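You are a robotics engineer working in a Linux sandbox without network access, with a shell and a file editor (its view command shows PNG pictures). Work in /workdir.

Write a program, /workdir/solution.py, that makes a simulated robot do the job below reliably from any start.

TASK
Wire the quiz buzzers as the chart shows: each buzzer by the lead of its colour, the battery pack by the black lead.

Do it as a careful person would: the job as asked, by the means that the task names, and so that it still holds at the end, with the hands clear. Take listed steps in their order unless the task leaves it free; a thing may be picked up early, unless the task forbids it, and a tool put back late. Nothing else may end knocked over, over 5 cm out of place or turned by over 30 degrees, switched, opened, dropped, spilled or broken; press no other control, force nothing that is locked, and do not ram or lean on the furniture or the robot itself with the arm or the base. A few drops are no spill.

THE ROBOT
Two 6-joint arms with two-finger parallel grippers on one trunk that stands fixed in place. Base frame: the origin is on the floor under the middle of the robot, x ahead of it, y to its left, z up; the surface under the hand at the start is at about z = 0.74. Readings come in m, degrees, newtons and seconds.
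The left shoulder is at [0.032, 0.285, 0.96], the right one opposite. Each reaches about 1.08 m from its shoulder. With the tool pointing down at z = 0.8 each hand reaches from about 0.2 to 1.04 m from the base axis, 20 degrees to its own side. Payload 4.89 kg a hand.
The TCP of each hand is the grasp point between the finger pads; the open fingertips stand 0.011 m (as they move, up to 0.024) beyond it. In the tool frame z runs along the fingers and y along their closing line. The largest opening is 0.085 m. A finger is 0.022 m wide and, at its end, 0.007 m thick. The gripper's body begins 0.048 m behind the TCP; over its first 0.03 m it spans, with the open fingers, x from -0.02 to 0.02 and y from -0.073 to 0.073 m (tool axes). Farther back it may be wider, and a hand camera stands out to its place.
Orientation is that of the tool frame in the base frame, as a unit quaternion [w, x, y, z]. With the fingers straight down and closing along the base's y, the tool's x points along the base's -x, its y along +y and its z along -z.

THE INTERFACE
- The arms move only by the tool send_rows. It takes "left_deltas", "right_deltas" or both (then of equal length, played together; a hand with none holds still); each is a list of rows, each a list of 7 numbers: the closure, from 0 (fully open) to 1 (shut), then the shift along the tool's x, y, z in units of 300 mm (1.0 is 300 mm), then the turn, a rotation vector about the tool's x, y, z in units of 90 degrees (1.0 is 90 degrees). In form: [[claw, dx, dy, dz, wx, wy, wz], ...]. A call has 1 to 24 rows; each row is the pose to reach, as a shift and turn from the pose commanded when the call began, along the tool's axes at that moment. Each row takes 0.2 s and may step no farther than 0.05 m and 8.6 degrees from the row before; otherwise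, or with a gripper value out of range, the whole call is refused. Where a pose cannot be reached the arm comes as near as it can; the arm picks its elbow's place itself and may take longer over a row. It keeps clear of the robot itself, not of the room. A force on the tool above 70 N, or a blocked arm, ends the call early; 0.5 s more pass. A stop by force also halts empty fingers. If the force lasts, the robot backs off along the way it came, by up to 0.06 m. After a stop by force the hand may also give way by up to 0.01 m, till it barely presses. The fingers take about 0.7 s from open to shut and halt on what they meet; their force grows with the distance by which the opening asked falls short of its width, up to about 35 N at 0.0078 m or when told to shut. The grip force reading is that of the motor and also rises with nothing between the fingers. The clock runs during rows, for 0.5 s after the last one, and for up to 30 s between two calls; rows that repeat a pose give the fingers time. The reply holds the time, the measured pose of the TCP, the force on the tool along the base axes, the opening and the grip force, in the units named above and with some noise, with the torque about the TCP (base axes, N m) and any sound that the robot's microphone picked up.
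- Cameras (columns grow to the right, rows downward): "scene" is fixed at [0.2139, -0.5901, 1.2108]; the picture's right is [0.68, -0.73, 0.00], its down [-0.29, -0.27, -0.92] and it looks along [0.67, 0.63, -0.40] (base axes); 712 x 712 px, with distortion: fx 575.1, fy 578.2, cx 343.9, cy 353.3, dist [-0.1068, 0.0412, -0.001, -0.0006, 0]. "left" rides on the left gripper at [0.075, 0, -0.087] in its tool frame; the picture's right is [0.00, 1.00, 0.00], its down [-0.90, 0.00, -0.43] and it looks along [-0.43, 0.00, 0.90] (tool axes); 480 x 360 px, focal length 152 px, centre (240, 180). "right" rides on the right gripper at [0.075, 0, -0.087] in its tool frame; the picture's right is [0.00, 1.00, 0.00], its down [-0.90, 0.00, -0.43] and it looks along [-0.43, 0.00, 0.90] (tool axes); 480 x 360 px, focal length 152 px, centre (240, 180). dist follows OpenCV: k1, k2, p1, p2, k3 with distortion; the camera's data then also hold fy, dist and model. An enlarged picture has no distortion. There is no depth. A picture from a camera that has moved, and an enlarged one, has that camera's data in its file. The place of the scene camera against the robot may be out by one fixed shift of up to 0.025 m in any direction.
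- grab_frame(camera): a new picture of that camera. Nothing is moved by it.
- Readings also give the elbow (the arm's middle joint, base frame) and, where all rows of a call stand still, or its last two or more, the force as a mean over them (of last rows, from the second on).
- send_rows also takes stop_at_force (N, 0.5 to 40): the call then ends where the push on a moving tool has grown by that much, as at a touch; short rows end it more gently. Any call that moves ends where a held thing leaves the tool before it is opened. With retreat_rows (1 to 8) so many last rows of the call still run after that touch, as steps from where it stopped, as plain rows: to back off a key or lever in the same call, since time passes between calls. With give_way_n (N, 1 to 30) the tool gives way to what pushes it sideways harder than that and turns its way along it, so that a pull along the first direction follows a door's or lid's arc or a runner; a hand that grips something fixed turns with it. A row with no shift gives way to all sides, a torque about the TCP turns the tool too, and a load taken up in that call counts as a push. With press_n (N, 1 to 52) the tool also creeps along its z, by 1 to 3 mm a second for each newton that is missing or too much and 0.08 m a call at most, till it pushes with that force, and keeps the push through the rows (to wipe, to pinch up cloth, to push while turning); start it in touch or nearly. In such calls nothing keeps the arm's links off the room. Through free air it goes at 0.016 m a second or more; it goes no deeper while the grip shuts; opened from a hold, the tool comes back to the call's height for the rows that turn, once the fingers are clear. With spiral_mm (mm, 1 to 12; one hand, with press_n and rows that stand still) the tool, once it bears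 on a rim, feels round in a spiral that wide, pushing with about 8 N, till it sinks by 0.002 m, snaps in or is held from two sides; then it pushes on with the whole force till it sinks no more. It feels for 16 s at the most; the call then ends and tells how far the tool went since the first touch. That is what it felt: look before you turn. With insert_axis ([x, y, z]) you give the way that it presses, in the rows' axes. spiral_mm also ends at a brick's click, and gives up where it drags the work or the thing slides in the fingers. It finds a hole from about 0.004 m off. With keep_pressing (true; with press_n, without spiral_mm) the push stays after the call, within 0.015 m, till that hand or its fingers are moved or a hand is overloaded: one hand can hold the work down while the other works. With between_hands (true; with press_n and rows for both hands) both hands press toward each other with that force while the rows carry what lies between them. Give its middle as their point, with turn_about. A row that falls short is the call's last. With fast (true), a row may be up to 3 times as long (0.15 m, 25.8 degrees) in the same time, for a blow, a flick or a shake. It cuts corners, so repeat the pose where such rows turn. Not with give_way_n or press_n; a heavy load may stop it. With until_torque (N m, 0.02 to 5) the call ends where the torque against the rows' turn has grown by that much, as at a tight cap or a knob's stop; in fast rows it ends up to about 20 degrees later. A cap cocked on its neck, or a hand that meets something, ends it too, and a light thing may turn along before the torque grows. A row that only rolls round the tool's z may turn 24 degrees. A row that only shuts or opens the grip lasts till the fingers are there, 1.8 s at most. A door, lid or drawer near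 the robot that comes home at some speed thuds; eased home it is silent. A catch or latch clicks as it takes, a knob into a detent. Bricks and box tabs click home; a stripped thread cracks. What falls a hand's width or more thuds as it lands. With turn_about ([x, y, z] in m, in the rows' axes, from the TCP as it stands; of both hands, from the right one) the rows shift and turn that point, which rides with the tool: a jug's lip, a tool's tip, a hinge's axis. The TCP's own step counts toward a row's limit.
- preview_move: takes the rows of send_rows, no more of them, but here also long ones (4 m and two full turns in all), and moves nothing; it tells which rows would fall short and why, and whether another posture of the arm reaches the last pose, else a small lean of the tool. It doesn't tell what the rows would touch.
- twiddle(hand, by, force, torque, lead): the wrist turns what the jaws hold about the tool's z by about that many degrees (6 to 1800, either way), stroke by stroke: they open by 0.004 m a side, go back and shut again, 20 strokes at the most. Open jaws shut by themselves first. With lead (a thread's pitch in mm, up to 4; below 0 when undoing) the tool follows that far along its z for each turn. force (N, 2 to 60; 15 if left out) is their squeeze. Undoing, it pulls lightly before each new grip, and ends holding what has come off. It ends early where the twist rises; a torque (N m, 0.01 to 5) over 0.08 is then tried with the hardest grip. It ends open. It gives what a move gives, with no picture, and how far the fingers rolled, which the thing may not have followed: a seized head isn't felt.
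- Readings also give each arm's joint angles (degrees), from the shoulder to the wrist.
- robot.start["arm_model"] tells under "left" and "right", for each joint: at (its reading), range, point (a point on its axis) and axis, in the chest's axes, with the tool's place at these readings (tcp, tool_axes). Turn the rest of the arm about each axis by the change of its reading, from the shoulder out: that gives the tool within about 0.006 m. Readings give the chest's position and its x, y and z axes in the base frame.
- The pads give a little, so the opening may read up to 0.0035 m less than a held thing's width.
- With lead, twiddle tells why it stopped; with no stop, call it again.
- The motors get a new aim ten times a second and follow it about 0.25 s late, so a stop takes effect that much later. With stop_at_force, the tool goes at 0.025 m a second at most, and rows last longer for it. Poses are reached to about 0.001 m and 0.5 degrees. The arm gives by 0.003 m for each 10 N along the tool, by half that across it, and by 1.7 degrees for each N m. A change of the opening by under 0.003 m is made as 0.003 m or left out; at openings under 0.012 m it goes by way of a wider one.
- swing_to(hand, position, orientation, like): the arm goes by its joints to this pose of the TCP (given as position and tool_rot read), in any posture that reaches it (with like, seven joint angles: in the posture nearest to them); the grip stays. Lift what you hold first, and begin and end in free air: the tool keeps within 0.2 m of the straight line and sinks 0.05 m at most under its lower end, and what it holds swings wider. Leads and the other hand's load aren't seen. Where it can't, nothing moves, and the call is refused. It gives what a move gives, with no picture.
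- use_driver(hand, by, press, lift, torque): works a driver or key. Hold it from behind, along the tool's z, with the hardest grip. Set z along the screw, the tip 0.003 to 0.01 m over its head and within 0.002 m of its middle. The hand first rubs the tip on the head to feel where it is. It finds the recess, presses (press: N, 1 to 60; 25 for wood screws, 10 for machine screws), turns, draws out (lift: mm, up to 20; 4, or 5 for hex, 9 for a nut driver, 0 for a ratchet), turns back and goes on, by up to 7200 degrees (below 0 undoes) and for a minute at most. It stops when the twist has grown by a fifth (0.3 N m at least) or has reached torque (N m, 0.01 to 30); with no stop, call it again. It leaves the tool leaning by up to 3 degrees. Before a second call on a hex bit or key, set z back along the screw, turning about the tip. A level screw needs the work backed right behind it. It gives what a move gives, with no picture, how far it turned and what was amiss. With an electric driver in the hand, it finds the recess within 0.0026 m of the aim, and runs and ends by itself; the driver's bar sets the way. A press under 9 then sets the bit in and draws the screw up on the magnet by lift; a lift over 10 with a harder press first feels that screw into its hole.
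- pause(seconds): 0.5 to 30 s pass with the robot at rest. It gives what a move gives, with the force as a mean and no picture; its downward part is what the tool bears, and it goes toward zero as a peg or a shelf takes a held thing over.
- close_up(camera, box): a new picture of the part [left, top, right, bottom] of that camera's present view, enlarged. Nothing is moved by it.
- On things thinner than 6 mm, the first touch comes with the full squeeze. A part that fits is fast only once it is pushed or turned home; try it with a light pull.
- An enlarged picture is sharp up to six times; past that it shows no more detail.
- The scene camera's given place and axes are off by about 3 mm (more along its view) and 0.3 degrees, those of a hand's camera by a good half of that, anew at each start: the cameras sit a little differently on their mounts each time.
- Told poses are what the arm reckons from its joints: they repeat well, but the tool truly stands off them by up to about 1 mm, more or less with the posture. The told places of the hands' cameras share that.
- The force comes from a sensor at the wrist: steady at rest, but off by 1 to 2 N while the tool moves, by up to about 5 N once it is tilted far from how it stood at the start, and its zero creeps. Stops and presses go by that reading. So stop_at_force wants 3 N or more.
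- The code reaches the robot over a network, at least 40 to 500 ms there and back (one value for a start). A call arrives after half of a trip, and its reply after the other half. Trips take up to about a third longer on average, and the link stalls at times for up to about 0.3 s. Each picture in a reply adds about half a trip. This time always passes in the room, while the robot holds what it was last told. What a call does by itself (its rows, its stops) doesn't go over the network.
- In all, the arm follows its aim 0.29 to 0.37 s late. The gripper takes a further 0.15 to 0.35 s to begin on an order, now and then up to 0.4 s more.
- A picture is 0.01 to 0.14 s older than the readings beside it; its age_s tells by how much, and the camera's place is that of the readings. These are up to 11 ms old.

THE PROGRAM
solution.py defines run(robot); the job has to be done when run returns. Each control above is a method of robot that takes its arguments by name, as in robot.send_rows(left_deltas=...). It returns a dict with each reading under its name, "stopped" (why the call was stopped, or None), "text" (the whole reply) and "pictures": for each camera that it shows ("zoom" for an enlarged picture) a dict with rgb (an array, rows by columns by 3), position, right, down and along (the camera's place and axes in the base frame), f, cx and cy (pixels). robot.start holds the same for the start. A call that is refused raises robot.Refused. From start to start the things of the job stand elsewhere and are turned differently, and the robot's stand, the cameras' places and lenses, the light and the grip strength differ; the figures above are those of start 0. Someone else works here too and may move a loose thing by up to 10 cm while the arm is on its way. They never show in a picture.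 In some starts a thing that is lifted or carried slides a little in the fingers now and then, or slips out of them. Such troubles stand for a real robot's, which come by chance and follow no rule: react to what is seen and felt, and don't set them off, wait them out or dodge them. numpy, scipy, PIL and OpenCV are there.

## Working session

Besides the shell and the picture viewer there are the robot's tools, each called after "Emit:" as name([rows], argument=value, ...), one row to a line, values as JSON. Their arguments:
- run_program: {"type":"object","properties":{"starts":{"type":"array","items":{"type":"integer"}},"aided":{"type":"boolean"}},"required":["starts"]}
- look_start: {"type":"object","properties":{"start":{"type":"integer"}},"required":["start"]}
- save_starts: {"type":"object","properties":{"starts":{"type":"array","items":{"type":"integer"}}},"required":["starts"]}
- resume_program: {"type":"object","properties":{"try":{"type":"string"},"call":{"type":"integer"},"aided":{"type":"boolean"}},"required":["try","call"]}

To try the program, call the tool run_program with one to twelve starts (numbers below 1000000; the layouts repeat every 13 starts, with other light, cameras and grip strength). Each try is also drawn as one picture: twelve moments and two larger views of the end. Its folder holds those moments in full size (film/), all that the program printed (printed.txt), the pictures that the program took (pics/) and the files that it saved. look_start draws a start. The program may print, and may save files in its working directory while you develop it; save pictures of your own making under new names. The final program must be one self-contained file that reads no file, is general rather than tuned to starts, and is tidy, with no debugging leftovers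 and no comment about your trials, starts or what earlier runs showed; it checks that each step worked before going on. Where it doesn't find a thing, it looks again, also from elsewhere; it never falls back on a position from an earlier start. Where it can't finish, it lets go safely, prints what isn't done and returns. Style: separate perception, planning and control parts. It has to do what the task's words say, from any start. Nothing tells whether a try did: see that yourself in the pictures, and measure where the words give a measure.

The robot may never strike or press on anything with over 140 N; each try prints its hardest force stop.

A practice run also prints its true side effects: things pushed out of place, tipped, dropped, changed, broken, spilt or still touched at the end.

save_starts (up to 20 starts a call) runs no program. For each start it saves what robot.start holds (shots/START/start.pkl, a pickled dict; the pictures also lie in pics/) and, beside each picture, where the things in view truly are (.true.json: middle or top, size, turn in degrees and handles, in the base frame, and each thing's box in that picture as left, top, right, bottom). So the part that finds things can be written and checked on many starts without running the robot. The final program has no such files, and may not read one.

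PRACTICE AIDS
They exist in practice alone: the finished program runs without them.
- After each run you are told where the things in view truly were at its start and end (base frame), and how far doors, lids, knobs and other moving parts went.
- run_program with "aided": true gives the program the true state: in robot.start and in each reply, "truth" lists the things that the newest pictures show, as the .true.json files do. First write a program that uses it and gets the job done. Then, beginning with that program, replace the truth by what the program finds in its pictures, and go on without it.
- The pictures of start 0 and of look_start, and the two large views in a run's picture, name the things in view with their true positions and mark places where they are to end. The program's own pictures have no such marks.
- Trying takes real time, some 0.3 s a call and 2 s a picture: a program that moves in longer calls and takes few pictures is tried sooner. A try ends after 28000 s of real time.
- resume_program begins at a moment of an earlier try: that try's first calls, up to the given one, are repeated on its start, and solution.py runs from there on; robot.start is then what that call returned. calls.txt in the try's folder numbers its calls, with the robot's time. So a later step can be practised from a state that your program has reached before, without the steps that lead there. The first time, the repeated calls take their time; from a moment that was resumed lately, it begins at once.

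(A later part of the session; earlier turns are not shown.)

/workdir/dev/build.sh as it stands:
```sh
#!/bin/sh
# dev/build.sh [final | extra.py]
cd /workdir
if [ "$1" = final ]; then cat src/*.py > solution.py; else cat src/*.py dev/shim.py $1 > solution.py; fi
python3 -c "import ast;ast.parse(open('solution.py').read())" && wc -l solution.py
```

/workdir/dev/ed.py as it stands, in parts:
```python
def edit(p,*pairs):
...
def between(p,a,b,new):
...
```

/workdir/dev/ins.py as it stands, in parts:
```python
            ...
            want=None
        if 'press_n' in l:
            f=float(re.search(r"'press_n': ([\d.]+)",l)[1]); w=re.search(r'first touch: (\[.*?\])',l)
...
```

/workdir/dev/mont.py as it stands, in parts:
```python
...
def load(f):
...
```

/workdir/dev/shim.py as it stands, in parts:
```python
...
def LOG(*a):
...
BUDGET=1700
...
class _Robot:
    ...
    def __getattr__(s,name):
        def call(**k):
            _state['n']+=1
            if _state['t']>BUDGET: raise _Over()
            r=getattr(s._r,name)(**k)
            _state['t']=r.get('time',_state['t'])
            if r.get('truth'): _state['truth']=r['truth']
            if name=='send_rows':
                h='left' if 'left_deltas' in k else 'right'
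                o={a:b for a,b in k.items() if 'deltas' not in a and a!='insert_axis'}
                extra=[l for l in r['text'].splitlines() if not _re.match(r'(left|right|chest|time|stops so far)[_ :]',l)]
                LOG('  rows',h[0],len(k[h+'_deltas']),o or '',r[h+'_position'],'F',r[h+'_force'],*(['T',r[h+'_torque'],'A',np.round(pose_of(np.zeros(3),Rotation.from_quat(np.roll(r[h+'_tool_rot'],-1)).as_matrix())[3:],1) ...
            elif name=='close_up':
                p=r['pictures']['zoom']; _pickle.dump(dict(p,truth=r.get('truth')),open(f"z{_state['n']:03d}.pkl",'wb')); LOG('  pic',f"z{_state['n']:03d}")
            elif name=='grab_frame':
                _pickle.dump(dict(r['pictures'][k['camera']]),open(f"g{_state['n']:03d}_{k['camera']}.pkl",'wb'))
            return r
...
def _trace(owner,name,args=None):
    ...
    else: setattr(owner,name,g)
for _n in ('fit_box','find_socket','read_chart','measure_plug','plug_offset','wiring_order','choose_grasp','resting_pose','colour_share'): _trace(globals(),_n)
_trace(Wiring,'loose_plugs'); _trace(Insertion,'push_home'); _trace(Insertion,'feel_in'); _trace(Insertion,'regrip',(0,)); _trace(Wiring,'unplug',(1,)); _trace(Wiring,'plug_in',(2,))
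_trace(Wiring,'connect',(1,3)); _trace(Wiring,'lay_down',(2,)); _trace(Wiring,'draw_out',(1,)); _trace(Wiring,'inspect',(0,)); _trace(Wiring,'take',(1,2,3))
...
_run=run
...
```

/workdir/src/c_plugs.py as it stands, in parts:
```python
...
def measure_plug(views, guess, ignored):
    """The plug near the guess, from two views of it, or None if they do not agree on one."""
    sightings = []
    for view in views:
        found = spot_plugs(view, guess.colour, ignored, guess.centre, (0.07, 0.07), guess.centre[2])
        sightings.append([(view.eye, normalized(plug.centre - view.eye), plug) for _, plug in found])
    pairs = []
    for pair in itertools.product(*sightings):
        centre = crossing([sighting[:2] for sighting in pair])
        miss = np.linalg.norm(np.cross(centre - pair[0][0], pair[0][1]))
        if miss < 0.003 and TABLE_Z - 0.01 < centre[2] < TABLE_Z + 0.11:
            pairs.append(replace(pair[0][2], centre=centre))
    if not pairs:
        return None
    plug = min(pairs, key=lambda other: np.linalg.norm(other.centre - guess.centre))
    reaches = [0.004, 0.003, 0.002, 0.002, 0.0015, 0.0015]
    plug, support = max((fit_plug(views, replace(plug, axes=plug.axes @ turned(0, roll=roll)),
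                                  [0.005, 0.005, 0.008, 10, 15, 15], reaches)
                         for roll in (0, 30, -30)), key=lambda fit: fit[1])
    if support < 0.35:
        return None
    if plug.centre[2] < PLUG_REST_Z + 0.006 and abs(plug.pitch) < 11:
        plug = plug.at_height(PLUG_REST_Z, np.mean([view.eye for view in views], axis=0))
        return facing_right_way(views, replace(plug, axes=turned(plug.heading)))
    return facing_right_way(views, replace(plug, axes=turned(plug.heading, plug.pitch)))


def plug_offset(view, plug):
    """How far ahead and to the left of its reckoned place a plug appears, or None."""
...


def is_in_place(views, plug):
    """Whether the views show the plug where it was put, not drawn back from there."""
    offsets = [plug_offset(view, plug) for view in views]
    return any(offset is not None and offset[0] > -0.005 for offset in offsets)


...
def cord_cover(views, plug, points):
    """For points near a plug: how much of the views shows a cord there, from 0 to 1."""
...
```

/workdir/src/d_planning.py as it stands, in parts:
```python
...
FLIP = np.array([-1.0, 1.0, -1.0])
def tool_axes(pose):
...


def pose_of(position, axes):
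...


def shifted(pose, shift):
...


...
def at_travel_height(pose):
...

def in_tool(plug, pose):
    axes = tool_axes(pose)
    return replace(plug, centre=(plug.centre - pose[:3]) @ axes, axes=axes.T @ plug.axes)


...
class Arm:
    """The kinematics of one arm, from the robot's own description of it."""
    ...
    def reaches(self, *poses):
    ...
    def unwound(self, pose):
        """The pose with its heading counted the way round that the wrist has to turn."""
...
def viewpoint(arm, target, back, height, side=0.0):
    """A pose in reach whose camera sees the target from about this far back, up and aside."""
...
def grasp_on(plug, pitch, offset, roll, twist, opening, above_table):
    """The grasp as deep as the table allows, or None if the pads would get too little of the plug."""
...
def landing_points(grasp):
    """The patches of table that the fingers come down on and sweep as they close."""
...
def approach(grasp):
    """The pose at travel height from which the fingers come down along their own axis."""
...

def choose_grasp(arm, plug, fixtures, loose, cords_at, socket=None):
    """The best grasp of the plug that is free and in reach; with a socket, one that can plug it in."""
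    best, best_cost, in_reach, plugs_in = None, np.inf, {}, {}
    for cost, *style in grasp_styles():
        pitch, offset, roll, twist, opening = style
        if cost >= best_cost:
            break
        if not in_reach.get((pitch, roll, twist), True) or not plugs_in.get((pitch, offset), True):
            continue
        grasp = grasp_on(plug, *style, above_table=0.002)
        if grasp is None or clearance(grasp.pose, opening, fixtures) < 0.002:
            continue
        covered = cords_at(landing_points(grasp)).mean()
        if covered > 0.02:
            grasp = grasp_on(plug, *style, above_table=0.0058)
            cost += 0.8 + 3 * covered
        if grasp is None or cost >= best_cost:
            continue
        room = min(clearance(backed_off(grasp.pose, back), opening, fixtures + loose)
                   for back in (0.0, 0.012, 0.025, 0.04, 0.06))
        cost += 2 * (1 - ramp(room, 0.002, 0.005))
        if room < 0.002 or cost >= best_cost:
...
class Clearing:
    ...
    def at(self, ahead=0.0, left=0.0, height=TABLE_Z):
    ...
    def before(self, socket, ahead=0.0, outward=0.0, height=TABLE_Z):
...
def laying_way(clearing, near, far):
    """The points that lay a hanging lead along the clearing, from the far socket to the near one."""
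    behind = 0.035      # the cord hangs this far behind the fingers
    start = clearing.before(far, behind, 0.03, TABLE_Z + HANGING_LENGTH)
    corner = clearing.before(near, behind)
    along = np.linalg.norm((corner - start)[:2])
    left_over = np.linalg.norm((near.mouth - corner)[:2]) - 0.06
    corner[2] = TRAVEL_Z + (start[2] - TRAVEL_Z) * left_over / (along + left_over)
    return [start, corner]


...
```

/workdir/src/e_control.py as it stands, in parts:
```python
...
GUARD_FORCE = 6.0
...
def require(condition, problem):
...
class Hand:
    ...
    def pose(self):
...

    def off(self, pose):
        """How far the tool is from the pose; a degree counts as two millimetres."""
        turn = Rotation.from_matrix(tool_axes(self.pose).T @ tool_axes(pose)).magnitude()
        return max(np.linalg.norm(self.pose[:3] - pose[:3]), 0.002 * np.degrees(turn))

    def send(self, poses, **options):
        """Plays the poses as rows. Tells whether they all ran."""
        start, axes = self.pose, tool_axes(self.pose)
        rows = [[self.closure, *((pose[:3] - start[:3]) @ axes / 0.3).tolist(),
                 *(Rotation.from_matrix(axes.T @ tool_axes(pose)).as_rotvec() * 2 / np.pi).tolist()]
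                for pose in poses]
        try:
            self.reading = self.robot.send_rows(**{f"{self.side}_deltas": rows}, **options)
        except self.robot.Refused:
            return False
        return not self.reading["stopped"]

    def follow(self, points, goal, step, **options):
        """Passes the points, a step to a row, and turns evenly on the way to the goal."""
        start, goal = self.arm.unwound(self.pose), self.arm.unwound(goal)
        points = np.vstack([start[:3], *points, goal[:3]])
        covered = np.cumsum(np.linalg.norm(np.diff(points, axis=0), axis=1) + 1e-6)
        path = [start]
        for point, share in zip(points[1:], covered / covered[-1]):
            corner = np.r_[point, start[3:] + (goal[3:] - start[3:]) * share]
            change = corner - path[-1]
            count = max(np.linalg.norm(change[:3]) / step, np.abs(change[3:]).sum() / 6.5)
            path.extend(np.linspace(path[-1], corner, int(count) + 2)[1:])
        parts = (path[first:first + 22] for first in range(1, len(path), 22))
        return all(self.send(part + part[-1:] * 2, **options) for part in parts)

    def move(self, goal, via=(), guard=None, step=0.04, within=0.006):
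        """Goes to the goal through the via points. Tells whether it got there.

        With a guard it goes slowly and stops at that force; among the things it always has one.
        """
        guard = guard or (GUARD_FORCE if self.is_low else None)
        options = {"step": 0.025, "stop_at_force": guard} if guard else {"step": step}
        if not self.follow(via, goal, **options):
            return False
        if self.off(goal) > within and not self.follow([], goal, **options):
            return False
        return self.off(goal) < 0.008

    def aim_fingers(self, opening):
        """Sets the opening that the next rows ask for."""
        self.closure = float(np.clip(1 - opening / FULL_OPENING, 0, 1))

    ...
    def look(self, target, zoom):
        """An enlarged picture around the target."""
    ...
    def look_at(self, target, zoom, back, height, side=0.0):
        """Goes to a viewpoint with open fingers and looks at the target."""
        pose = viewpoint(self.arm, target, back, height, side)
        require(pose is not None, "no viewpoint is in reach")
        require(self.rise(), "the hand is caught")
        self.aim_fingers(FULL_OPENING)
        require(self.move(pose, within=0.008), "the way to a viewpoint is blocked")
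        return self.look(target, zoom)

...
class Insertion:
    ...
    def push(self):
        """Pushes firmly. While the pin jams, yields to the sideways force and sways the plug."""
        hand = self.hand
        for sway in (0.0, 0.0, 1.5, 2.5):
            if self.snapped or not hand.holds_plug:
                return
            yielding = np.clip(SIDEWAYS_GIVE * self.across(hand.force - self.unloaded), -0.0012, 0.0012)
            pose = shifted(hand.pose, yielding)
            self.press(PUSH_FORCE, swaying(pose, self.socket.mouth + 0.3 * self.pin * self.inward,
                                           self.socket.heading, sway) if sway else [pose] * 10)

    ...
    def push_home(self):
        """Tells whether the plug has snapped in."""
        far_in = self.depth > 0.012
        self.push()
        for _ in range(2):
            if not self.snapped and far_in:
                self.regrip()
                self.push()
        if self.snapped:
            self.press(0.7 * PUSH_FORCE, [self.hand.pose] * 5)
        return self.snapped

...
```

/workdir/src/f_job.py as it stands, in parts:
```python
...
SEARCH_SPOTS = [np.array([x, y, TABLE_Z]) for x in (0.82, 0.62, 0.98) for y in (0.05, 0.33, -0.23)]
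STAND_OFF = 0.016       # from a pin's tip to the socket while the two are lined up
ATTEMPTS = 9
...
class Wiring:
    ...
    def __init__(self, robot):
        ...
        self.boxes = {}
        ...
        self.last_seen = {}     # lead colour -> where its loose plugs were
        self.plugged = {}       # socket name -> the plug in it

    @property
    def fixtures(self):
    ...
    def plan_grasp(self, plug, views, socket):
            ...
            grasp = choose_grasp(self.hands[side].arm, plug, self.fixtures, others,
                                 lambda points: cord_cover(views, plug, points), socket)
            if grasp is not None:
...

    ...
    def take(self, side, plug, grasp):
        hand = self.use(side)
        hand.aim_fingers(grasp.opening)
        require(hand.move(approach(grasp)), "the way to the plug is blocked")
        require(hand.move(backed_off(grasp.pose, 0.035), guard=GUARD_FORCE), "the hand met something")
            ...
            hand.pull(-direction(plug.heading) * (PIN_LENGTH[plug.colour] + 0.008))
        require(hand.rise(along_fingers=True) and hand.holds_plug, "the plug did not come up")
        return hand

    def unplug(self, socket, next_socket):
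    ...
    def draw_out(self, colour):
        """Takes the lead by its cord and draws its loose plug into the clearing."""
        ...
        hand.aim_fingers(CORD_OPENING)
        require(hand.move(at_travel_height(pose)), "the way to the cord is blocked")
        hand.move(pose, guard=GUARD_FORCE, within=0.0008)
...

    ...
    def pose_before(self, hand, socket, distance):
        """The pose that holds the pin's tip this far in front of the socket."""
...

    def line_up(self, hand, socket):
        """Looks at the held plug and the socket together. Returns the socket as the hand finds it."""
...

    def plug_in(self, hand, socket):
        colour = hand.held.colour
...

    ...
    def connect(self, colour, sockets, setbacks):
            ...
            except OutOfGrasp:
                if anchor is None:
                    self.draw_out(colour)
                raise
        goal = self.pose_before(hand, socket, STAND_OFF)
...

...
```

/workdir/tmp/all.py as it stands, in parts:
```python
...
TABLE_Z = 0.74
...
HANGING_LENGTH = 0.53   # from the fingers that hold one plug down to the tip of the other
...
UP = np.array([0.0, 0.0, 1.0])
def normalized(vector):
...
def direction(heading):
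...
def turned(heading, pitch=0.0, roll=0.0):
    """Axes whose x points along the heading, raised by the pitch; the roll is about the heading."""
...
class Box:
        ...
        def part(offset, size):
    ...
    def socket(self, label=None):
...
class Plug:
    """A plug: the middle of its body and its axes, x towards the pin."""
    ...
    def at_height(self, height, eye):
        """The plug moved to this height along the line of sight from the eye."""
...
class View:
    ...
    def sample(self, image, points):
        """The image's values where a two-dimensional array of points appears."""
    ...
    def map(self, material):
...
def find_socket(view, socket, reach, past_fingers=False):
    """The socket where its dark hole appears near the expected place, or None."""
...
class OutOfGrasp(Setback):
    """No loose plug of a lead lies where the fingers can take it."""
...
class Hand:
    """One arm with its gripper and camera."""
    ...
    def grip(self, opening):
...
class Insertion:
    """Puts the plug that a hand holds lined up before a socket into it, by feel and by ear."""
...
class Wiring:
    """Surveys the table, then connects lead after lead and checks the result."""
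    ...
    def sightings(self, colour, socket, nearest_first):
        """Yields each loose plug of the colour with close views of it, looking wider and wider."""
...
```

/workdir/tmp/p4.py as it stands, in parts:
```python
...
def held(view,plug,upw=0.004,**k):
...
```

View /workdir/tmp/a.png

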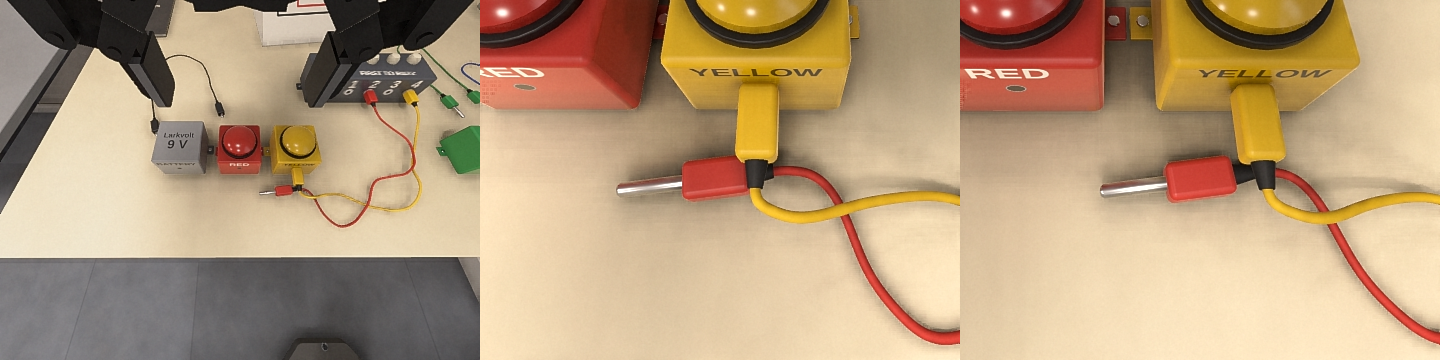

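```bash
cd /workdir && cp -r src tmp/src_012 && python3 - <<'E'
import sys; sys.path.insert(0,'dev')
from ed import *
# perception
edit('c_plugs.py',"abs(plug.pitch) < 11:","abs(plug.pitch) < 16:",
'''def is_in_place(views, plug):''',
'''# Edges across a coloured plug as the hand's camera sees it from behind, in millimetres: how far
# along it, the places across it, how high, and whether the colour begins or ends there.
CROSS_EDGES = ((-25.0, (-0.8, -0.3, 0.3, 0.8), 1.9, -1),     # the cord enters the black relief
               (-14.0, (-5.2, -4.6, 4.6, 5.2), -7.2, 1),     # the body's lower rear edge
               (-15.0, (-1.2, -0.4, 0.4, 1.2), 4.6, 1),      # the relief meets the body
               (14.0, (-4.5, -0.8, 0.8, 4.5), 7.2, -1))      # the body's upper front edge


def plug_in_fingers(view, plug):
    """A held plug as it has slid and tipped between the pads, or None if that is not clear."""
    marks = 0.001 * np.array([(x, y, z) for x, across, z, _ in CROSS_EDGES for y in across])
    signs = [edge[-1] for edge in CROSS_EDGES]
    steps = cv2.Sobel(cv2.GaussianBlur(view.map(plug.colour), (0, 0), 1.0), cv2.CV_32F, 0, 1) / 2
    slides = np.array(list(itertools.product(np.arange(-0.012, 0.012, 0.0002), [0.0],
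                                             np.arange(-0.006, 0.0061, 0.0005))))
    centres = plug.centre + slides @ plug.axes.T
    best, best_score = None, 0.6
    for pitch in range(-36, 37):
        axes = plug.axes @ turned(0, pitch)
        found = view.sample(steps, centres[:, None] + marks @ axes.T).reshape(len(slides), len(signs), -1)
        scores = (np.sqrt(np.maximum(found.mean(axis=2) * signs, 0)).mean(axis=1)
                  - 0.02 * (slides[:, 2] / 0.006) ** 2 - 0.05 * (pitch / 30) ** 2)
        if scores.max() > best_score:
            best, best_score = replace(plug, centre=centres[scores.argmax()], axes=axes), scores.max()
    return best and best.at_height(plug.centre[2], view.eye)


def is_in_place(views, plug):''')
# planning
edit('d_planning.py',
'''def in_tool(plug, pose):''',
'''def apart(pose, other):
    """How far two poses are apart; a degree counts as two millimetres."""
    turn = Rotation.from_matrix(tool_axes(pose).T @ tool_axes(other)).magnitude()
    return max(np.linalg.norm(pose[:3] - other[:3]), 0.002 * np.degrees(turn))


def path_through(start, via, goal, step):
    """Poses at most a step apart along the points. The heading and the fingers' lean change evenly."""
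    points = np.vstack([start[:3], *via, goal[:3]])
    covered = np.cumsum(np.r_[0.0, np.linalg.norm(np.diff(points, axis=0), axis=1) + 1e-6])
    first, last = (np.r_[pose[3], Rotation.from_matrix(turned(*pose[3:]) @ turned(-pose[3]))
                         .as_rotvec(degrees=True)] for pose in (start, goal))
    turn = abs(last[0] - first[0]) + np.linalg.norm(last[1:] - first[1:])
    step = min(step, 6.5 * covered[-1] / max(turn, 1e-6))
    path = []
    for begin, end in zip(covered, covered[1:]):
        for distance in np.linspace(begin, end, int((end - begin) / step) + 2)[1:]:
            heading, *lean = first + (last - first) * distance / covered[-1]
            axes = Rotation.from_rotvec(lean, degrees=True).as_matrix() @ turned(heading) * FLIP
            path.append(pose_of([np.interp(distance, covered, line) for line in points.T], axes))
    return path


def in_tool(plug, pose):''',
'''def choose_grasp(arm, plug, fixtures, loose, cords_at, socket=None):
    """The best grasp of the plug that is free and in reach; with a socket, one that can plug it in."""''',
'''def choose_grasp(arm, plug, fixtures, loose, cords_at, socket=None, failed=()):
    """The best grasp of the plug that is free and in reach; with a socket, one that can plug it in.

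    Grasps near a pose that has failed rank lower.
    """''',
'''        covered = cords_at(landing_points(grasp)).mean()
''','''        cost += 2 * sum(apart(grasp.pose, pose) < 0.012 for pose in failed)
        covered = cords_at(landing_points(grasp)).mean()
''',
'''    behind = 0.035      # the cord hangs this far behind the fingers
    start = clearing.before(far, behind, 0.03, TABLE_Z + HANGING_LENGTH)''',
'''    behind = 0.026      # the cord hangs this far behind the fingers
    start = clearing.before(far, behind, 0.04, TABLE_Z + HANGING_LENGTH)''')
# control
between('e_control.py','    def off(self, pose):','    def send(self','''    def off(self, pose):
        return apart(self.pose, pose)

''')
between('e_control.py','    def follow(self','    def move(self','''    def follow(self, via, goal, step, **options):
        """Passes the points on the way to the goal, a step to a row. Tells whether all rows ran."""
        path = path_through(self.arm.unwound(self.pose), via, self.arm.unwound(goal), step)
        parts = (path[first:first + 22] for first in range(0, len(path), 22))
        return all(self.send(part + part[-1:] * 2, **options) for part in parts)

''')
edit('e_control.py','''    def aim_fingers(self''','''    def travel(self, goal, within=0.006):
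        """Goes to the goal through free air. If the arm cannot turn on the way, it does so nearer in."""
        def drawn_in(pose):
            return shifted(pose, 0.12 * normalized((self.arm.points[0] - pose[:3]) * [1, 1, 0]) + 0.03 * UP)

        if self.move(goal, within=within):
            return True
        self.move(drawn_in(self.pose))
        self.move(drawn_in(goal))
        return self.move(goal, within=within)

    def aim_fingers(self''',
'require(self.move(pose, within=0.008), "the way to a viewpoint','require(self.travel(pose, within=0.008), "the way to a viewpoint',
'for sway in (0.0, 0.0, 1.5, 2.5):','for sway in (0.0, 0.0, 1.5, 2.5, 2.5, 0.0):',
'''        far_in = self.depth > 0.012
        self.push()
        for _ in range(2):
            if not self.snapped and far_in:''','''        self.push()
        for _ in range(2):
            if not self.snapped and self.depth > 0.6 * self.pin:''')
edit('f_job.py',
'''        self.plugged = {}       # socket name -> the plug in it
''','''        self.plugged = {}       # socket name -> the plug in it
        self.failed_grasps = []
''',
'lambda points: cord_cover(views, plug, points), socket)','lambda points: cord_cover(views, plug, points), socket, self.failed_grasps)',
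'''        hand.aim_fingers(grasp.opening)
        require(hand.move(approach(grasp)),''','''        self.failed_grasps.append(grasp.pose)
        hand.aim_fingers(grasp.opening)
        require(hand.travel(approach(grasp)),''',
'''"the plug did not come up")
''','''"the plug did not come up")
        self.failed_grasps.pop()
''',
'require(hand.move(at_travel_height(pose)), "the way to the cord','require(hand.travel(at_travel_height(pose)), "the way to the cord',
'''                if anchor is None:
                    self.draw_out(colour)
''','''                self.draw_out(colour)
''')
between('f_job.py','    def line_up(self','    def plug_in(self','''    def check_hold(self, hand):
        """Looks at how the plug sits in the fingers. Tells whether it sits as was reckoned."""
        plug = hand.plug
        if plug.colour == "black":
            return True
        view = hand.look(plug.at(-0.005), 3.5)
        offset = plug_offset(view, plug)
        squint = np.median(hand.squints or [0.0]) if offset is None else offset[1]
        seen = plug_in_fingers(view, replace(plug, centre=plug.centre + squint * plug.axes[:, 1]))
        if seen is None:
            return True
        hand.squints.append(squint)
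        slide = (seen.centre - plug.centre) @ plug.axes[:, 0]
        if abs(seen.pitch - plug.pitch) < 4.5 and abs(slide) < 0.006:
            return True
        hand.held = in_tool(replace(seen, centre=plug.at(slide)), hand.pose)
        return False

    def line_up(self, hand, socket):
        """Holds the plug level before the socket. Returns the socket as the hand finds it."""
        for last_look in (False, False, True):
            require(hand.move(self.pose_before(hand, socket, STAND_OFF), guard=GUARD_FORCE),
                    "the way down to the socket is blocked")
            if last_look or self.check_hold(hand):
                break
        seen = find_socket(hand.look(socket.mouth, 3.5), socket, 0.006, past_fingers=True)
        if seen is None:
            return socket
        left = direction(socket.heading + 90)
        aside = (seen.mouth - socket.mouth) @ left - np.median(hand.squints or [0.0])
        return replace(socket, mouth=socket.mouth + aside * left)

''')
edit('f_job.py','STAND_OFF = 0.016 ','STAND_OFF = 0.022 ')
s=open('dev/shim.py').read()
s=s.replace("'plug_offset',","'plug_offset','plug_in_fingers',").replace("""            r=getattr(s._r,name)(**k)
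""","""            try: r=getattr(s._r,name)(**k)
            except s.Refused as e: LOG('REFUSED',str(e)[:200]); raise
""").replace("""r'(left|right|chest|time|stops so far)[_ :]'""","""r'((left|right)_|chest|time|stops so far)'""").replace("_trace(Wiring,'loose_plugs');","_trace(Wiring,'loose_plugs'); _trace(Wiring,'check_hold');")
open('dev/shim.py','w').write(s)
E
cat tmp/x3.py; cat > tmp/r3.py <<'E'
import sys,pickle; sys.path.insert(0,'/workdir/dev')
from lib import *
st=pickle.load(open('shots/0/start.pkl','rb'))
rng=np.random.default_rng(0); bad=[0,0]; n=0; worst=0
for side,sg in (('left',1),('right',-1)):
    arm=Arm(st['arm_model'][side],st['chest position'],st['chest axes'])
    for k in range(120):
        c=np.array([rng.uniform(0.78,0.98),sg*rng.uniform(-0.05,0.42),0.748]); pl=Plug('red',c,turned(rng.uniform(120,240)))
        g=grasp_on(pl,rng.choice([10,3,-5,-15,18]),0.004,rng.choice([0,7,-7,14,-14]),rng.choice([0,9,-9]),0.028,0.002)
        if g is None or not arm.reaches(g.pose,approach(g)): continue
        s=viewpoint(arm,c,0.03,0.22,0.04); n+=1
        a,b=arm.unwound(s),arm.unwound(approach(g))
        path=path_through(a,[],b,0.04)
        worst=max(worst,max(apart(p,q) for p,q in zip([a]+path,path))); assert apart(path[-1],b)<1e-6
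        bad[0]+=not arm.reaches(*np.linspace(a,b,15)); bad[1]+=not arm.reaches(*path)
print(n,bad,worst/0.002)
E
python3 tmp/r3.py
```

```text
_L={k:_pickle.load(open(f'/workdir/shots/{k}/start.pkl','rb'))['left_position'] for k in (3,7)}
def dev_run(robot):
    which=[k for k,v in _L.items() if np.abs(np.array(v)-robot.start['left_position']).max()<0.001]
    global BUDGET; BUDGET=1500
    if not which: return _run(robot)
    BUDGET=1300
    rng=np.random.default_rng(which[0])
    W=Wiring(robot); W.survey(); W.clearing=Clearing(W.boxes); links=W.links()
    colour='yellow' if which[0]==3 else 'red'
    sockets=links[colour]; socket=sockets[0] if which[0]==3 else sockets[1]
    LOG('WIRE',W.wire(colour,sockets)); side='right' if which[0]==3 else 'left'
    for trial in range(60):
        if not W.is_wired(sockets): LOG('WIRE',W.wire(colour,sockets))
        plug=W.plugged.pop(socket.name); h=W.use(side); W.last_seen[colour]=plug.centre
        e=dict(lift=rng.choice([0,0.005,0.0085]),gp=rng.choice([3,10]),p=rng.choice([0,0,-4,4,-8,8,12]),z=rng.choice([0,0,-0.002,0.002,0.004]),lean=rng.choice([0,0,8]))
        g=grasp_on(plug,e['gp'],0.004,0,0,0.028,0.002); g.pose=shifted(g.pose,e['lift']*UP); g.held=in_tool(plug,g.pose)
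        try:
            if not h.is_low: h.aim_fingers(0.028); h.move(approach(g))
            h.move(g.pose,guard=6,within=0.0008); h.grip(0.0); h.held=in_tool(plug,h.pose)
            require(h.holds_plug,'missed'); h.pull(-0.045*direction(socket.heading))
            b=h.plug; h.held=in_tool(replace(b,centre=b.centre-e['z']*UP,axes=turned(b.heading,-e['p'])),h.pose)
            LOG('TRIAL',{k:float(v) for k,v in e.items()})
            _lg=h.let_go; h.let_go=lambda **k:(h.grip(0.028),setattr(h,'held',None))
            try: W.plug_in(h,socket)
            finally: h.let_go=_lg
        except Setback: W.free_hands(*W.next_step(sockets),0)
97 [18, 0] 6.23223552872838
```

```bash
cd /workdir && cat > tmp/x4.py <<'E'
_L={k:_pickle.load(open(f'/workdir/shots/{k}/start.pkl','rb'))['left_position'] for k in (2,3,7)}
def dev_run(robot):
    which=[k for k,v in _L.items() if np.abs(np.array(v)-robot.start['left_position']).max()<0.001]
    global BUDGET; BUDGET=1600
    if not which: return _run(robot)
    rng=np.random.default_rng(which[0]); done=set()
    if which[0]==3:
        f=Wiring.fetch
        def fetch(s,colour,socket,nearest_first):
            if socket.name not in done:
                done.add(socket.name); next(s.sightings(colour,socket,nearest_first),None); raise OutOfGrasp('forced')
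            return f(s,colour,socket,nearest_first)
        Wiring.fetch=fetch
    if which[0]==7:
        t=Wiring.take; errs=iter([16,-14,-20,10,22,-8,0,0,18,-12]+[0]*99)
        def take(s,*a):
            h=t(s,*a); e=next(errs) if h.held.colour!='black' else rng.choice([-12,12]); LOG('TRIAL',e)
            h.held=replace(h.held,axes=h.held.axes@turned(0,-e)); return h
        Wiring.take=take
        p=Insertion.push
        def push(s):
            if not hasattr(s,'forced') and not s.snapped and s.depth>0.6*s.pin and rng.random()<0.6: s.forced=1; return
            p(s)
        Insertion.push=push
    if which[0]==2:
        m=Hand.move
        def move(s,goal,via=(),**k):
            if s.held is not None and s.held.colour not in done and s.pose[2]>rng.choice([0.95,1.3]):
                if s.pose[2]<1.3: m(s,shifted(s.pose,0.15*UP),guard=6)
                done.add(s.held.colour); LOG('TRIAL drop',s.pose); s.grip(0.03); s.grip(0.0); return False
            return m(s,goal,via,**k)
        Hand.move=move
    _run(robot)
E
dev/build.sh tmp/x4.py
```

```text
1866 solution.py
```

Emit:
run_program(starts=[2,3,7,19,21], aided=true)

```text
start 2: the program ran to its end; ended at 1238 s after 430 calls; force stops 0; side effects: none; picture: runs/013_start2/film.png
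truly, at the start (base frame, m): black lead middle [1.002, 0.461, 0.743]; black plug middle [0.863, 0.526, 0.748], turned 93.0 degrees; black plug middle [0.871, 0.383, 0.748], turned 93.0 degrees; red lead middle [0.937, 0.216, 0.743]; red plug middle [0.83, 0.234, 0.748], turned 75.0 degrees; red plug middle [0.807, 0.149, 0.748], turned 75.0 degrees; yellow lead middle [0.885, -0.138, 0.744]; yellow plug middle [0.795, -0.03, 0.748], turned 95.0 degrees; yellow plug middle [0.801, -0.103, 0.748], turned 95.0 degrees; green lead middle [1.007, -0.219, 0.743]; green plug middle [0.871, -0.172, 0.748], turned 86.0 degrees; green plug middle [0.865, -0.246, 0.748], turned 86.0 degrees; blue lead middle [0.956, -0.365, 0.743]; blue plug middle [0.814, -0.341, 0.748], turned 95.0 degrees; blue plug middle [0.82, -0.414, 0.748], turned 95.0 degrees
truly, at the end (base frame, m): black lead middle [0.659, 0.263, 0.777]; black plug middle [0.85, 0.142, 0.78], turned 88.0 degrees; black plug middle [0.675, 0.435, 0.78], turned 9.0 degrees; red lead middle [0.695, 0.177, 0.773]; red plug middle [0.685, 0.33, 0.78], turned -90.0 degrees; red plug middle [0.86, 0.046, 0.78], turned 90.0 degrees; yellow lead middle [0.71, 0.081, 0.771]; yellow plug middle [0.685, 0.23, 0.78], turned 90.0 degrees; yellow plug middle [0.86, -0.042, 0.78], turned -90.0 degrees; green lead middle [0.666, 0.009, 0.764]; green plug middle [0.86, 0.09, 0.78], turned 31.0 degrees; green plug middle [0.685, -0.13, 0.78], turned 90.0 degrees; blue lead middle [0.666, -0.084, 0.764]; blue plug middle [0.685, -0.23, 0.78], turned -90.0 degrees; blue plug middle [0.86, 0.002, 0.78], turned -94.0 degrees

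start 3: the program ran to its end; ended at 1602 s after 511 calls; force stops 0; side effects: none; picture: runs/013_start3/film.png
truly, at the start (base frame, m): black lead middle [0.954, 0.39, 0.743]; black plug middle [0.84, 0.493, 0.748], turned 76.0 degrees; black plug middle [0.805, 0.353, 0.748], turned 76.0 degrees; red lead middle [0.94, 0.238, 0.743]; red plug middle [0.801, 0.261, 0.748], turned 91.0 degrees; red plug middle [0.803, 0.173, 0.748], turned 91.0 degrees; yellow lead middle [1.031, -0.158, 0.743]; yellow plug middle [0.908, -0.117, 0.748], turned 78.0 degrees; yellow plug middle [0.893, -0.19, 0.748], turned 78.0 degrees; green lead middle [0.972, -0.259, 0.743]; green plug middle [0.829, -0.239, 0.748], turned 97.0 degrees; green plug middle [0.838, -0.313, 0.748], turned 97.0 degrees; blue lead middle [0.877, -0.389, 0.743]; blue plug middle [0.732, -0.381, 0.748], turned 102.0 degrees; blue plug middle [0.747, -0.454, 0.748], turned 102.0 degrees
truly, at the end (base frame, m): black lead middle [0.66, 0.269, 0.774]; black plug middle [0.849, 0.142, 0.78], turned -90.0 degrees; black plug middle [0.675, 0.435, 0.78], turned 112.0 degrees; red lead middle [0.674, 0.159, 0.767]; red plug middle [0.86, 0.046, 0.78], turned -90.0 degrees; red plug middle [0.685, 0.33, 0.78], turned -90.0 degrees; yellow lead middle [0.678, 0.068, 0.76]; yellow plug middle [0.685, 0.23, 0.78], turned 90.0 degrees; yellow plug middle [0.86, -0.042, 0.78], turned -90.0 degrees; green lead middle [0.673, 0.01, 0.768]; green plug middle [0.86, 0.09, 0.78], turned -18.0 degrees; green plug middle [0.685, -0.13, 0.78], turned 90.0 degrees; blue lead middle [0.737, -0.064, 0.752]; blue plug middle [0.77, -0.292, 0.748], turned 4.0 degrees; blue plug middle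 [0.581, 0.075, 0.75], turned -82.0 degrees
over budget

start 7: the program ran to its end; ended at 1237 s after 406 calls; force stops 0; side effects: none; picture: runs/013_start7/film.png
truly, at the start (base frame, m): black lead middle [0.995, 0.485, 0.743]; black plug middle [0.843, 0.503, 0.748], turned 111.0 degrees; black plug middle [0.895, 0.369, 0.748], turned 111.0 degrees; red lead middle [0.936, 0.219, 0.743]; red plug middle [0.825, 0.235, 0.748], turned 77.0 degrees; red plug middle [0.805, 0.149, 0.748], turned 77.0 degrees; yellow lead middle [0.98, -0.219, 0.744]; yellow plug middle [0.875, -0.118, 0.748], turned 63.0 degrees; yellow plug middle [0.855, -0.167, 0.748], turned 48.0 degrees; green lead middle [0.952, -0.28, 0.744]; green plug middle [0.808, -0.243, 0.748], turned 89.0 degrees; green plug middle [0.818, -0.313, 0.748], turned 87.0 degrees; blue lead middle [0.975, -0.403, 0.743]; blue plug middle [0.835, -0.366, 0.748], turned 90.0 degrees; blue plug middle [0.835, -0.44, 0.748], turned 90.0 degrees
truly, at the end (base frame, m): black lead middle [0.661, 0.264, 0.773]; black plug middle [0.674, 0.435, 0.779], turned 90.0 degrees; black plug middle [0.85, 0.142, 0.78], turned -90.0 degrees; red lead middle [0.682, 0.154, 0.777]; red plug middle [0.86, 0.046, 0.78], turned 157.0 degrees; red plug middle [0.685, 0.33, 0.78], turned -90.0 degrees; yellow lead middle [0.676, 0.071, 0.754]; yellow plug middle [0.86, -0.042, 0.78], turned -90.0 degrees; yellow plug middle [0.685, 0.23, 0.78], turned -90.0 degrees; green lead middle [0.669, 0.005, 0.773]; green plug middle [0.86, 0.09, 0.78], turned -90.0 degrees; green plug middle [0.685, -0.13, 0.78], turned 90.0 degrees; blue lead middle [0.668, -0.089, 0.77]; blue plug middle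 [0.86, 0.002, 0.78], turned -90.0 degrees; blue plug middle [0.685, -0.23, 0.78], turned 90.0 degrees

start 19: the program ran to its end; ended at 983 s after 343 calls; force stops 0; side effects: none; picture: runs/013_start19/film.png
truly, at the start (base frame, m): black lead middle [0.923, 0.488, 0.743]; black plug middle [0.776, 0.531, 0.748], turned 102.0 degrees; black plug middle [0.806, 0.39, 0.748], turned 102.0 degrees; red lead middle [1.008, 0.293, 0.743]; red plug middle [0.861, 0.303, 0.748], turned 103.0 degrees; red plug middle [0.881, 0.218, 0.748], turned 103.0 degrees; yellow lead middle [0.826, -0.031, 0.744]; yellow plug middle [0.826, -0.063, 0.748], turned 127.0 degrees; yellow plug middle [0.87, -0.122, 0.748], turned 127.0 degrees; green lead middle [1.042, -0.271, 0.743]; green plug middle [0.903, -0.239, 0.748], turned 96.0 degrees; green plug middle [0.911, -0.313, 0.748], turned 96.0 degrees; blue lead middle [0.978, -0.47, 0.743]; blue plug middle [0.864, -0.381, 0.748], turned 67.0 degrees; blue plug middle [0.835, -0.449, 0.748], turned 67.0 degrees
truly, at the end (base frame, m): black lead middle [0.662, 0.264, 0.765]; black plug middle [0.675, 0.435, 0.78], turned 90.0 degrees; black plug middle [0.85, 0.142, 0.78], turned -90.0 degrees; red lead middle [0.675, 0.168, 0.766]; red plug middle [0.685, 0.33, 0.78], turned 90.0 degrees; red plug middle [0.86, 0.046, 0.78], turned -90.0 degrees; yellow lead middle [0.713, 0.109, 0.755]; yellow plug middle [0.685, 0.23, 0.78], turned 90.0 degrees; yellow plug middle [0.86, -0.042, 0.78], turned -90.0 degrees; green lead middle [0.667, -0.001, 0.767]; green plug middle [0.86, 0.09, 0.78], turned -90.0 degrees; green plug middle [0.685, -0.13, 0.78], turned 90.0 degrees; blue lead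 middle [0.668, -0.089, 0.771]; blue plug middle [0.86, 0.002, 0.78], turned -90.0 degrees; blue plug middle [0.685, -0.23, 0.78], turned 90.0 degrees

start 21: the program ran to its end; ended at 1080 s after 379 calls; force stops 0; side effects: none; picture: runs/013_start21/film.png
truly, at the start (base frame, m): black lead middle [0.946, 0.487, 0.743]; black plug middle [0.794, 0.511, 0.748], turned 109.0 degrees; black plug middle [0.841, 0.375, 0.748], turned 109.0 degrees; red lead middle [1.048, 0.263, 0.743]; red plug middle [0.943, 0.31, 0.748], turned 90.0 degrees; red plug middle [0.944, 0.222, 0.748], turned 90.0 degrees; yellow lead middle [0.904, -0.135, 0.746]; yellow plug middle [0.828, -0.012, 0.748], turned 61.0 degrees; yellow plug middle [0.794, -0.078, 0.748], turned 62.0 degrees; green lead middle [0.997, -0.174, 0.743]; green plug middle [0.853, -0.166, 0.748], turned 102.0 degrees; green plug middle [0.868, -0.238, 0.748], turned 102.0 degrees; blue lead middle [0.918, -0.333, 0.743]; blue plug middle [0.783, -0.383, 0.748], turned 125.0 degrees; blue plug middle [0.826, -0.443, 0.748], turned 125.0 degrees
truly, at the end (base frame, m): black lead middle [0.661, 0.263, 0.773]; black plug middle [0.675, 0.435, 0.779], turned 90.0 degrees; black plug middle [0.849, 0.142, 0.779], turned -90.0 degrees; red lead middle [0.7, 0.189, 0.774]; red plug middle [0.685, 0.33, 0.78], turned 90.0 degrees; red plug middle [0.86, 0.046, 0.78], turned -90.0 degrees; yellow lead middle [0.685, 0.068, 0.766]; yellow plug middle [0.685, 0.23, 0.78], turned 90.0 degrees; yellow plug middle [0.86, -0.042, 0.78], turned -90.0 degrees; green lead middle [0.669, 0.007, 0.763]; green plug middle [0.86, 0.09, 0.78], turned -90.0 degrees; green plug middle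 [0.685, -0.13, 0.78], turned 90.0 degrees; blue lead middle [0.668, -0.09, 0.77]; blue plug middle [0.86, 0.002, 0.78], turned -90.0 degrees; blue plug middle [0.685, -0.23, 0.78], turned 90.0 degrees
```

```bash
cd /workdir; dev/sm 013_start2 013_start3 013_start7 013_start19 013_start21 | cut -c1-330; grep -h REFUSED runs/013*/log.txt | head -5
```

```text
== 013_start2
41 t71 yellow: T48
58 t124 drop [ 0.8088 -0.0291  1.1244 -0.1975 14.9464  0.2572] | [59 thud] <60 lead is caught>
61 t130 yellow: T68 f S f P P! p T99 f P! p
117 t308 red: T123
134 t366 drop [ 0.8314  0.1572  1.3954  0.0876 44.9225  0.2118] | [135 thud] <136 lead is caught>
137 t372 red: T143 f P! p T171 f S f f P P! p
192 t539 green: T199
209 t600 drop [ 0.8898 -0.1744  1.3944  0.0573 60.0015  0.0992] | [210 thud] <211 lead is caught>
212 t605 green: T218 f P! p T246 f P! p
263 t758 black: T270
280 t810 drop [ 0.8848  0.3803  1.1248 -0.2273 15.0604  0.03  ] | [281 thud] <282 lead is caught>
283 t815 black: T289 f P! p T317 f S f P! p
335 t977 blue: T342
353 t1040 drop [ 0.8395 -0.3487  1.3947  0.0435 44.6668  0.106 ] | [354 thud] <355 lead is caught>
356 t1046 blue: T362 f P! p T389 f P! p INSPECT END t1238
== 013_start3
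36 t58 yellow: <43 forced> DRAW_OUT <47 neither its plug nor its cord can be grasped> T53 f S f P! p <86 forced> DRAW_OUT T104 f P! p
120 t317 red: <126 forced> DRAW_OUT T144 f P P P! p <178 forced> DRAW_OUT T194 f P! p
211 t580 black: <217 forced> DRAW_OUT T235 <243 lead is caught> LAY_DOWN T253 <262 lead is caught> LAY_DOWN T272 f S f f P P P P P P <298 plug jams in the socket> LAY_DOWN T309 f S f P! p <339 forced> DRAW_OUT T358 f P! p
375 t1179 green: <382 forced> DRAW_OUT T401 f S f P P! p <435 forced> DRAW_OUT T455 f S f P P P! p
476 t1499 blue: <487 forced> DRAW_OUT T506 OVER t1602 END t1602
== 013_start7
44 t87 yellow: T51
59 t130 16 | f P P P! p
79 t229 yellow: T86
93 t266 -14 | f P! p
106 t297 red: T112
120 t332 -20 | <120 plug cannot be put in from this grasp> LAY_DOWN
125 t354 red: T131
137 t383 10 | f S f P! p
157 t482 red: T163
169 t510 22 | f P P P P! p
185 t556 black: T197
205 t609 12 | f P P P P P! p
226 t710 black: T232
238 t739 12 | f S f f P P P P P P REGRIP REGRIP P! p
267 t828 green: T274
282 t867 -8 | f P! p
301 t948 green: T307
313 t978 0 | f P! p
324 t1007 blue: T330
337 t1041 0 | f P! p
356 t1122 blue: T362
368 t1152 18 | f S f P! p INSPECT END t1237
== 013_start19
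40 t71 yellow: T51 f P! p T82 f P! p
102 t269 red: T108 f P! p T138 f P! p
155 t432 green: T162 f P! p T192 f P! p
209 t600 black: T216 f P! p T246 f S f P! p
264 t772 blue: T271 f P! p T302 f P! p INSPECT END t983
== 013_start21
39 t69 yellow: T50 f S f P P! p T87 <99 plug cannot be put in from this grasp> LAY_DOWN T110 f S f P P P! p
132 t345 red: T138 f P! p T169 f P! p
189 t513 green: T196 f S f P! p T229 f P! p
245 t687 black: T252 f P! p T281 f P! p
297 t848 blue: T304 f S f P! p T335 f S f P! p INSPECT END t1080
```

```bash
cd /workdir && python3 - <<'E'
s=open('dev/ins.py').read()
s=s.replace("""        if 'press_n' in l:""","""        if 'plug_in_fingers' in l:
            m=re.search(r'p([-\\d.]+) *$',l); out+=' see'+(m[1][:-2] if m else 'None')
        if 'check_hold -> False' in l: want='LINE'
        if 'press_n' in l:""")
open('dev/ins.py','w').write(s)
E
python3 dev/ins.py 013_start2 013_start3 013_start7 013_start19 013_start21 | sed 's/ z748 p-\?0 G/ G/; s/pre z748 p0 //; s/ r-\?0 tw-\?0//' | cut -c1-200
```

```text
== 013_start2
48 r yellow 804,-30 h-176 G p-5 dz19 | <lead is caught>
68 l yellow 794,27 h76 G p10 dz20 | LINE z778 p3 see3 f S[8,1,1] f P P! p
99 l yellow 645,216 h76 G p10 r-7 tw-0 dz22 | LINE z780 p1 see0 f P! p
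123 l red 815,145 h164 G p3 r14 tw-0 dz23 | <lead is caught>
143 l red 902,301 h54 G p10 dz20 | LINE z780 p0 see1 f P! p
171 l red 607,304 h79 G p10 dz20 | pre z749 p-6 LINE z782 p-6 see-4 f S[7,-1,1] f f P P! p
199 r green 880,-174 h175 G p3 dz19 | <lead is caught>
218 r green 899,-176 h80 G p10 dz20 | LINE z780 p0 see1 f P! p
246 r green 597,-126 h-86 G p10 dz20 | LINE z780 p0 see0 f P! p
270 l black 870,382 h-177 G p10 r0 tw-9 dz20 | <lead is caught>
289 l black 865,517 h64 G p10 dz20 | LINE z781 p0 f P! p
317 l black 612,447 h79 G p10 dz20 | LINE z780 p0 f S[2,1,2] f P! p
342 r blue 823,-341 h-176 G p10 r-7 tw0 dz22 | <lead is caught>
362 r blue 843,-364 h57 G p10 dz20 | LINE z780 p0 see1 f P! p
389 r blue 623,-218 h-78 G p10 dz20 | LINE z780 p0 see0 f P! p
== 013_start3 <ed> <her its plug nor its>
53 r yellow 904,-194 h168 G p3 dz19 | LINE z780 p0 see-0 f S[2,0,1] f P! p <ed>
104 l yellow 665,126 h91 G p10 dz20 | LINE z780 p1 see1 f P! p <ed>
144 l red 574,84 h-179 G p10 dz20 | pre z751 p-10 LINE z782 p-7 see-5 LINE z781 p-2 see-0 f P P P! p <ed>
194 l red 628,306 h70 G p10 dz20 | LINE z780 p0 see0 f P! p <ed>
235 l black 694,129 h3 G p10 dz20 | pre z750 p-7 <lead is caught>
253 l black 718,116 h-0 G p10 dz20 | pre z751 p-14 <lead is caught>
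272 l black 725,114 h-1 G p10 dz20 | pre z752 p-16 LINE z784 p-14 f S[1,1,2] f f P P P P P P <plug jams in the soc>
309 l black 725,111 h15 G p10 dz24 | pre z749 p-4 LINE z781 p-2 f S[2,1,0] f P! p <ed>
358 l black 628,137 h24 G p10 dz20 | pre z751 p0 LINE z783 p2 f P! p <ed>
401 l green 587,61 h-130 G p10 dz20 | pre z749 p0 LINE z780 p2 see3 f S[6,1,1] f P P! p <ed>
455 l green 644,7 h-74 G p10 dz20 | LINE z779 p3 see4 f S[6,3,1] f P P P! p <ed>
506 l blue 592,79 h-172 G p10 dz20 | pre z750 p0
== 013_start7
51 r yellow 888,-122 h153 G p10 r-7 tw-0 dz22 | LINE z782 p16 see17 LINE z782 p-2 see-0 f P P P! p
86 l yellow 658,204 h69 G p26 dz21 | LINE z780 p-14 see-12 LINE z779 p-1 see-1 f P! p
112 l red 814,144 h167 G p3 r14 tw0 dz23 | <plug cannot be put i>
131 l red 947,233 h85 z755 p7 G p2 r-7 tw-1 dz13 | pre z751 p0 LINE z774 p3 see4 LINE z773 p-2 see-0 f S[18,1,6] f P! p
163 l red 610,249 h4 G p18 dz21 | LINE z780 p22 see24 LINE z784 p-2 see0 f P P P P! p
197 l black 894,366 h-159 G p10 dz20 | LINE z779 p12 f P P P P P! p
232 l black 597,457 h78 G p10 dz20 | LINE z781 p12 f S[3,-1,-5] f f P P P P P P P! p
274 r green 861,-137 h161 G p10 r-7 tw-0 dz22 | LINE z780 p-8 see-5 LINE z779 p-2 see-0 f P! p
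307 r green 595,-123 h-88 G p10 dz20 | LINE z780 p0 see1 f P! p
330 r blue 849,-365 h-180 G p3 r-7 tw-0 dz24 | LINE z780 p0 see1 LINE z780 p-2 see-0 f P! p
362 r blue 600,-223 h-84 G p10 dz20 | LINE z781 p18 see20 LINE z782 p-2 see-0 f S[6,0,0] f P! p
== 013_start19
51 r yellow 878,-118 h-144 G p-5 r-14 tw-0 dz23 | LINE z780 p0 see1 f P! p
82 l yellow 636,171 h175 G p10 r-7 tw0 dz22 | LINE z781 p0 see0 f P! p
108 l red 891,220 h-166 G p10 r7 tw0 dz22 | LINE z780 p0 see1 f P! p
138 l red 592,328 h87 G p10 dz20 | LINE z780 p0 see1 f P! p
162 r green 913,-240 h-174 G p3 r0 tw9 dz19 | LINE z781 p1 see3 f P! p
192 r green 586,-130 h-92 G p10 dz20 | LINE z780 p0 see-0 f P! p
216 l black 806,389 h-168 G p10 r0 tw9 dz20 | LINE z781 p0 f P! p
246 l black 600,461 h73 G p10 dz20 | LINE z780 p0 f S[1,0,0] f P! p
271 r blue 873,-388 h156 G p10 dz20 | LINE z780 p0 see1 f P! p
302 r blue 594,-235 h-83 G p10 dz20 | LINE z780 p-1 see-0 f P! p
== 013_start21
50 r yellow 807,-81 h152 G p10 r-7 tw-0 dz22 | LINE z779 p7 see8 LINE z778 p-1 see-1 f S[17,-2,1] f P P! p
87 l yellow 610,159 h102 G p10 dz20 | pre z753 p20 LINE z785 p20 see20 LINE z786 p0 see10 <plug cannot be put i> LINE z751 p0
110 l yellow 624,248 h73 G p10 dz20 | pre z751 p0 LINE z779 p-1 see-1 f S[15,1,1] f P P P! p
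138 l red 954,223 h180 G p-5 r14 tw-9 dz24 | LINE z779 p0 see1 f P! p
169 l red 603,330 h102 G p10 dz20 | LINE z779 p5 see5 LINE z780 p0 see0 f P! p
196 r green 867,-162 h-167 G p3 r-14 tw0 dz23 | LINE z780 p0 see2 f S[4,-1,2] f P! p
229 r green 624,-120 h-74 G p10 dz20 | LINE z780 p0 see0 f P! p
252 l black 842,375 h-161 G p10 dz20 | LINE z780 p5 f P! p
281 l black 594,464 h83 G p10 dz20 | LINE z780 p4 f P! p
304 r blue 796,-375 h-144 G p18 dz21 | LINE z779 p0 see2 f S[3,-2,1] f P! p
335 r blue 595,-214 h-86 G p10 dz20 | LINE z781 p0 see2 f S[2,-1,0] f P! p
```

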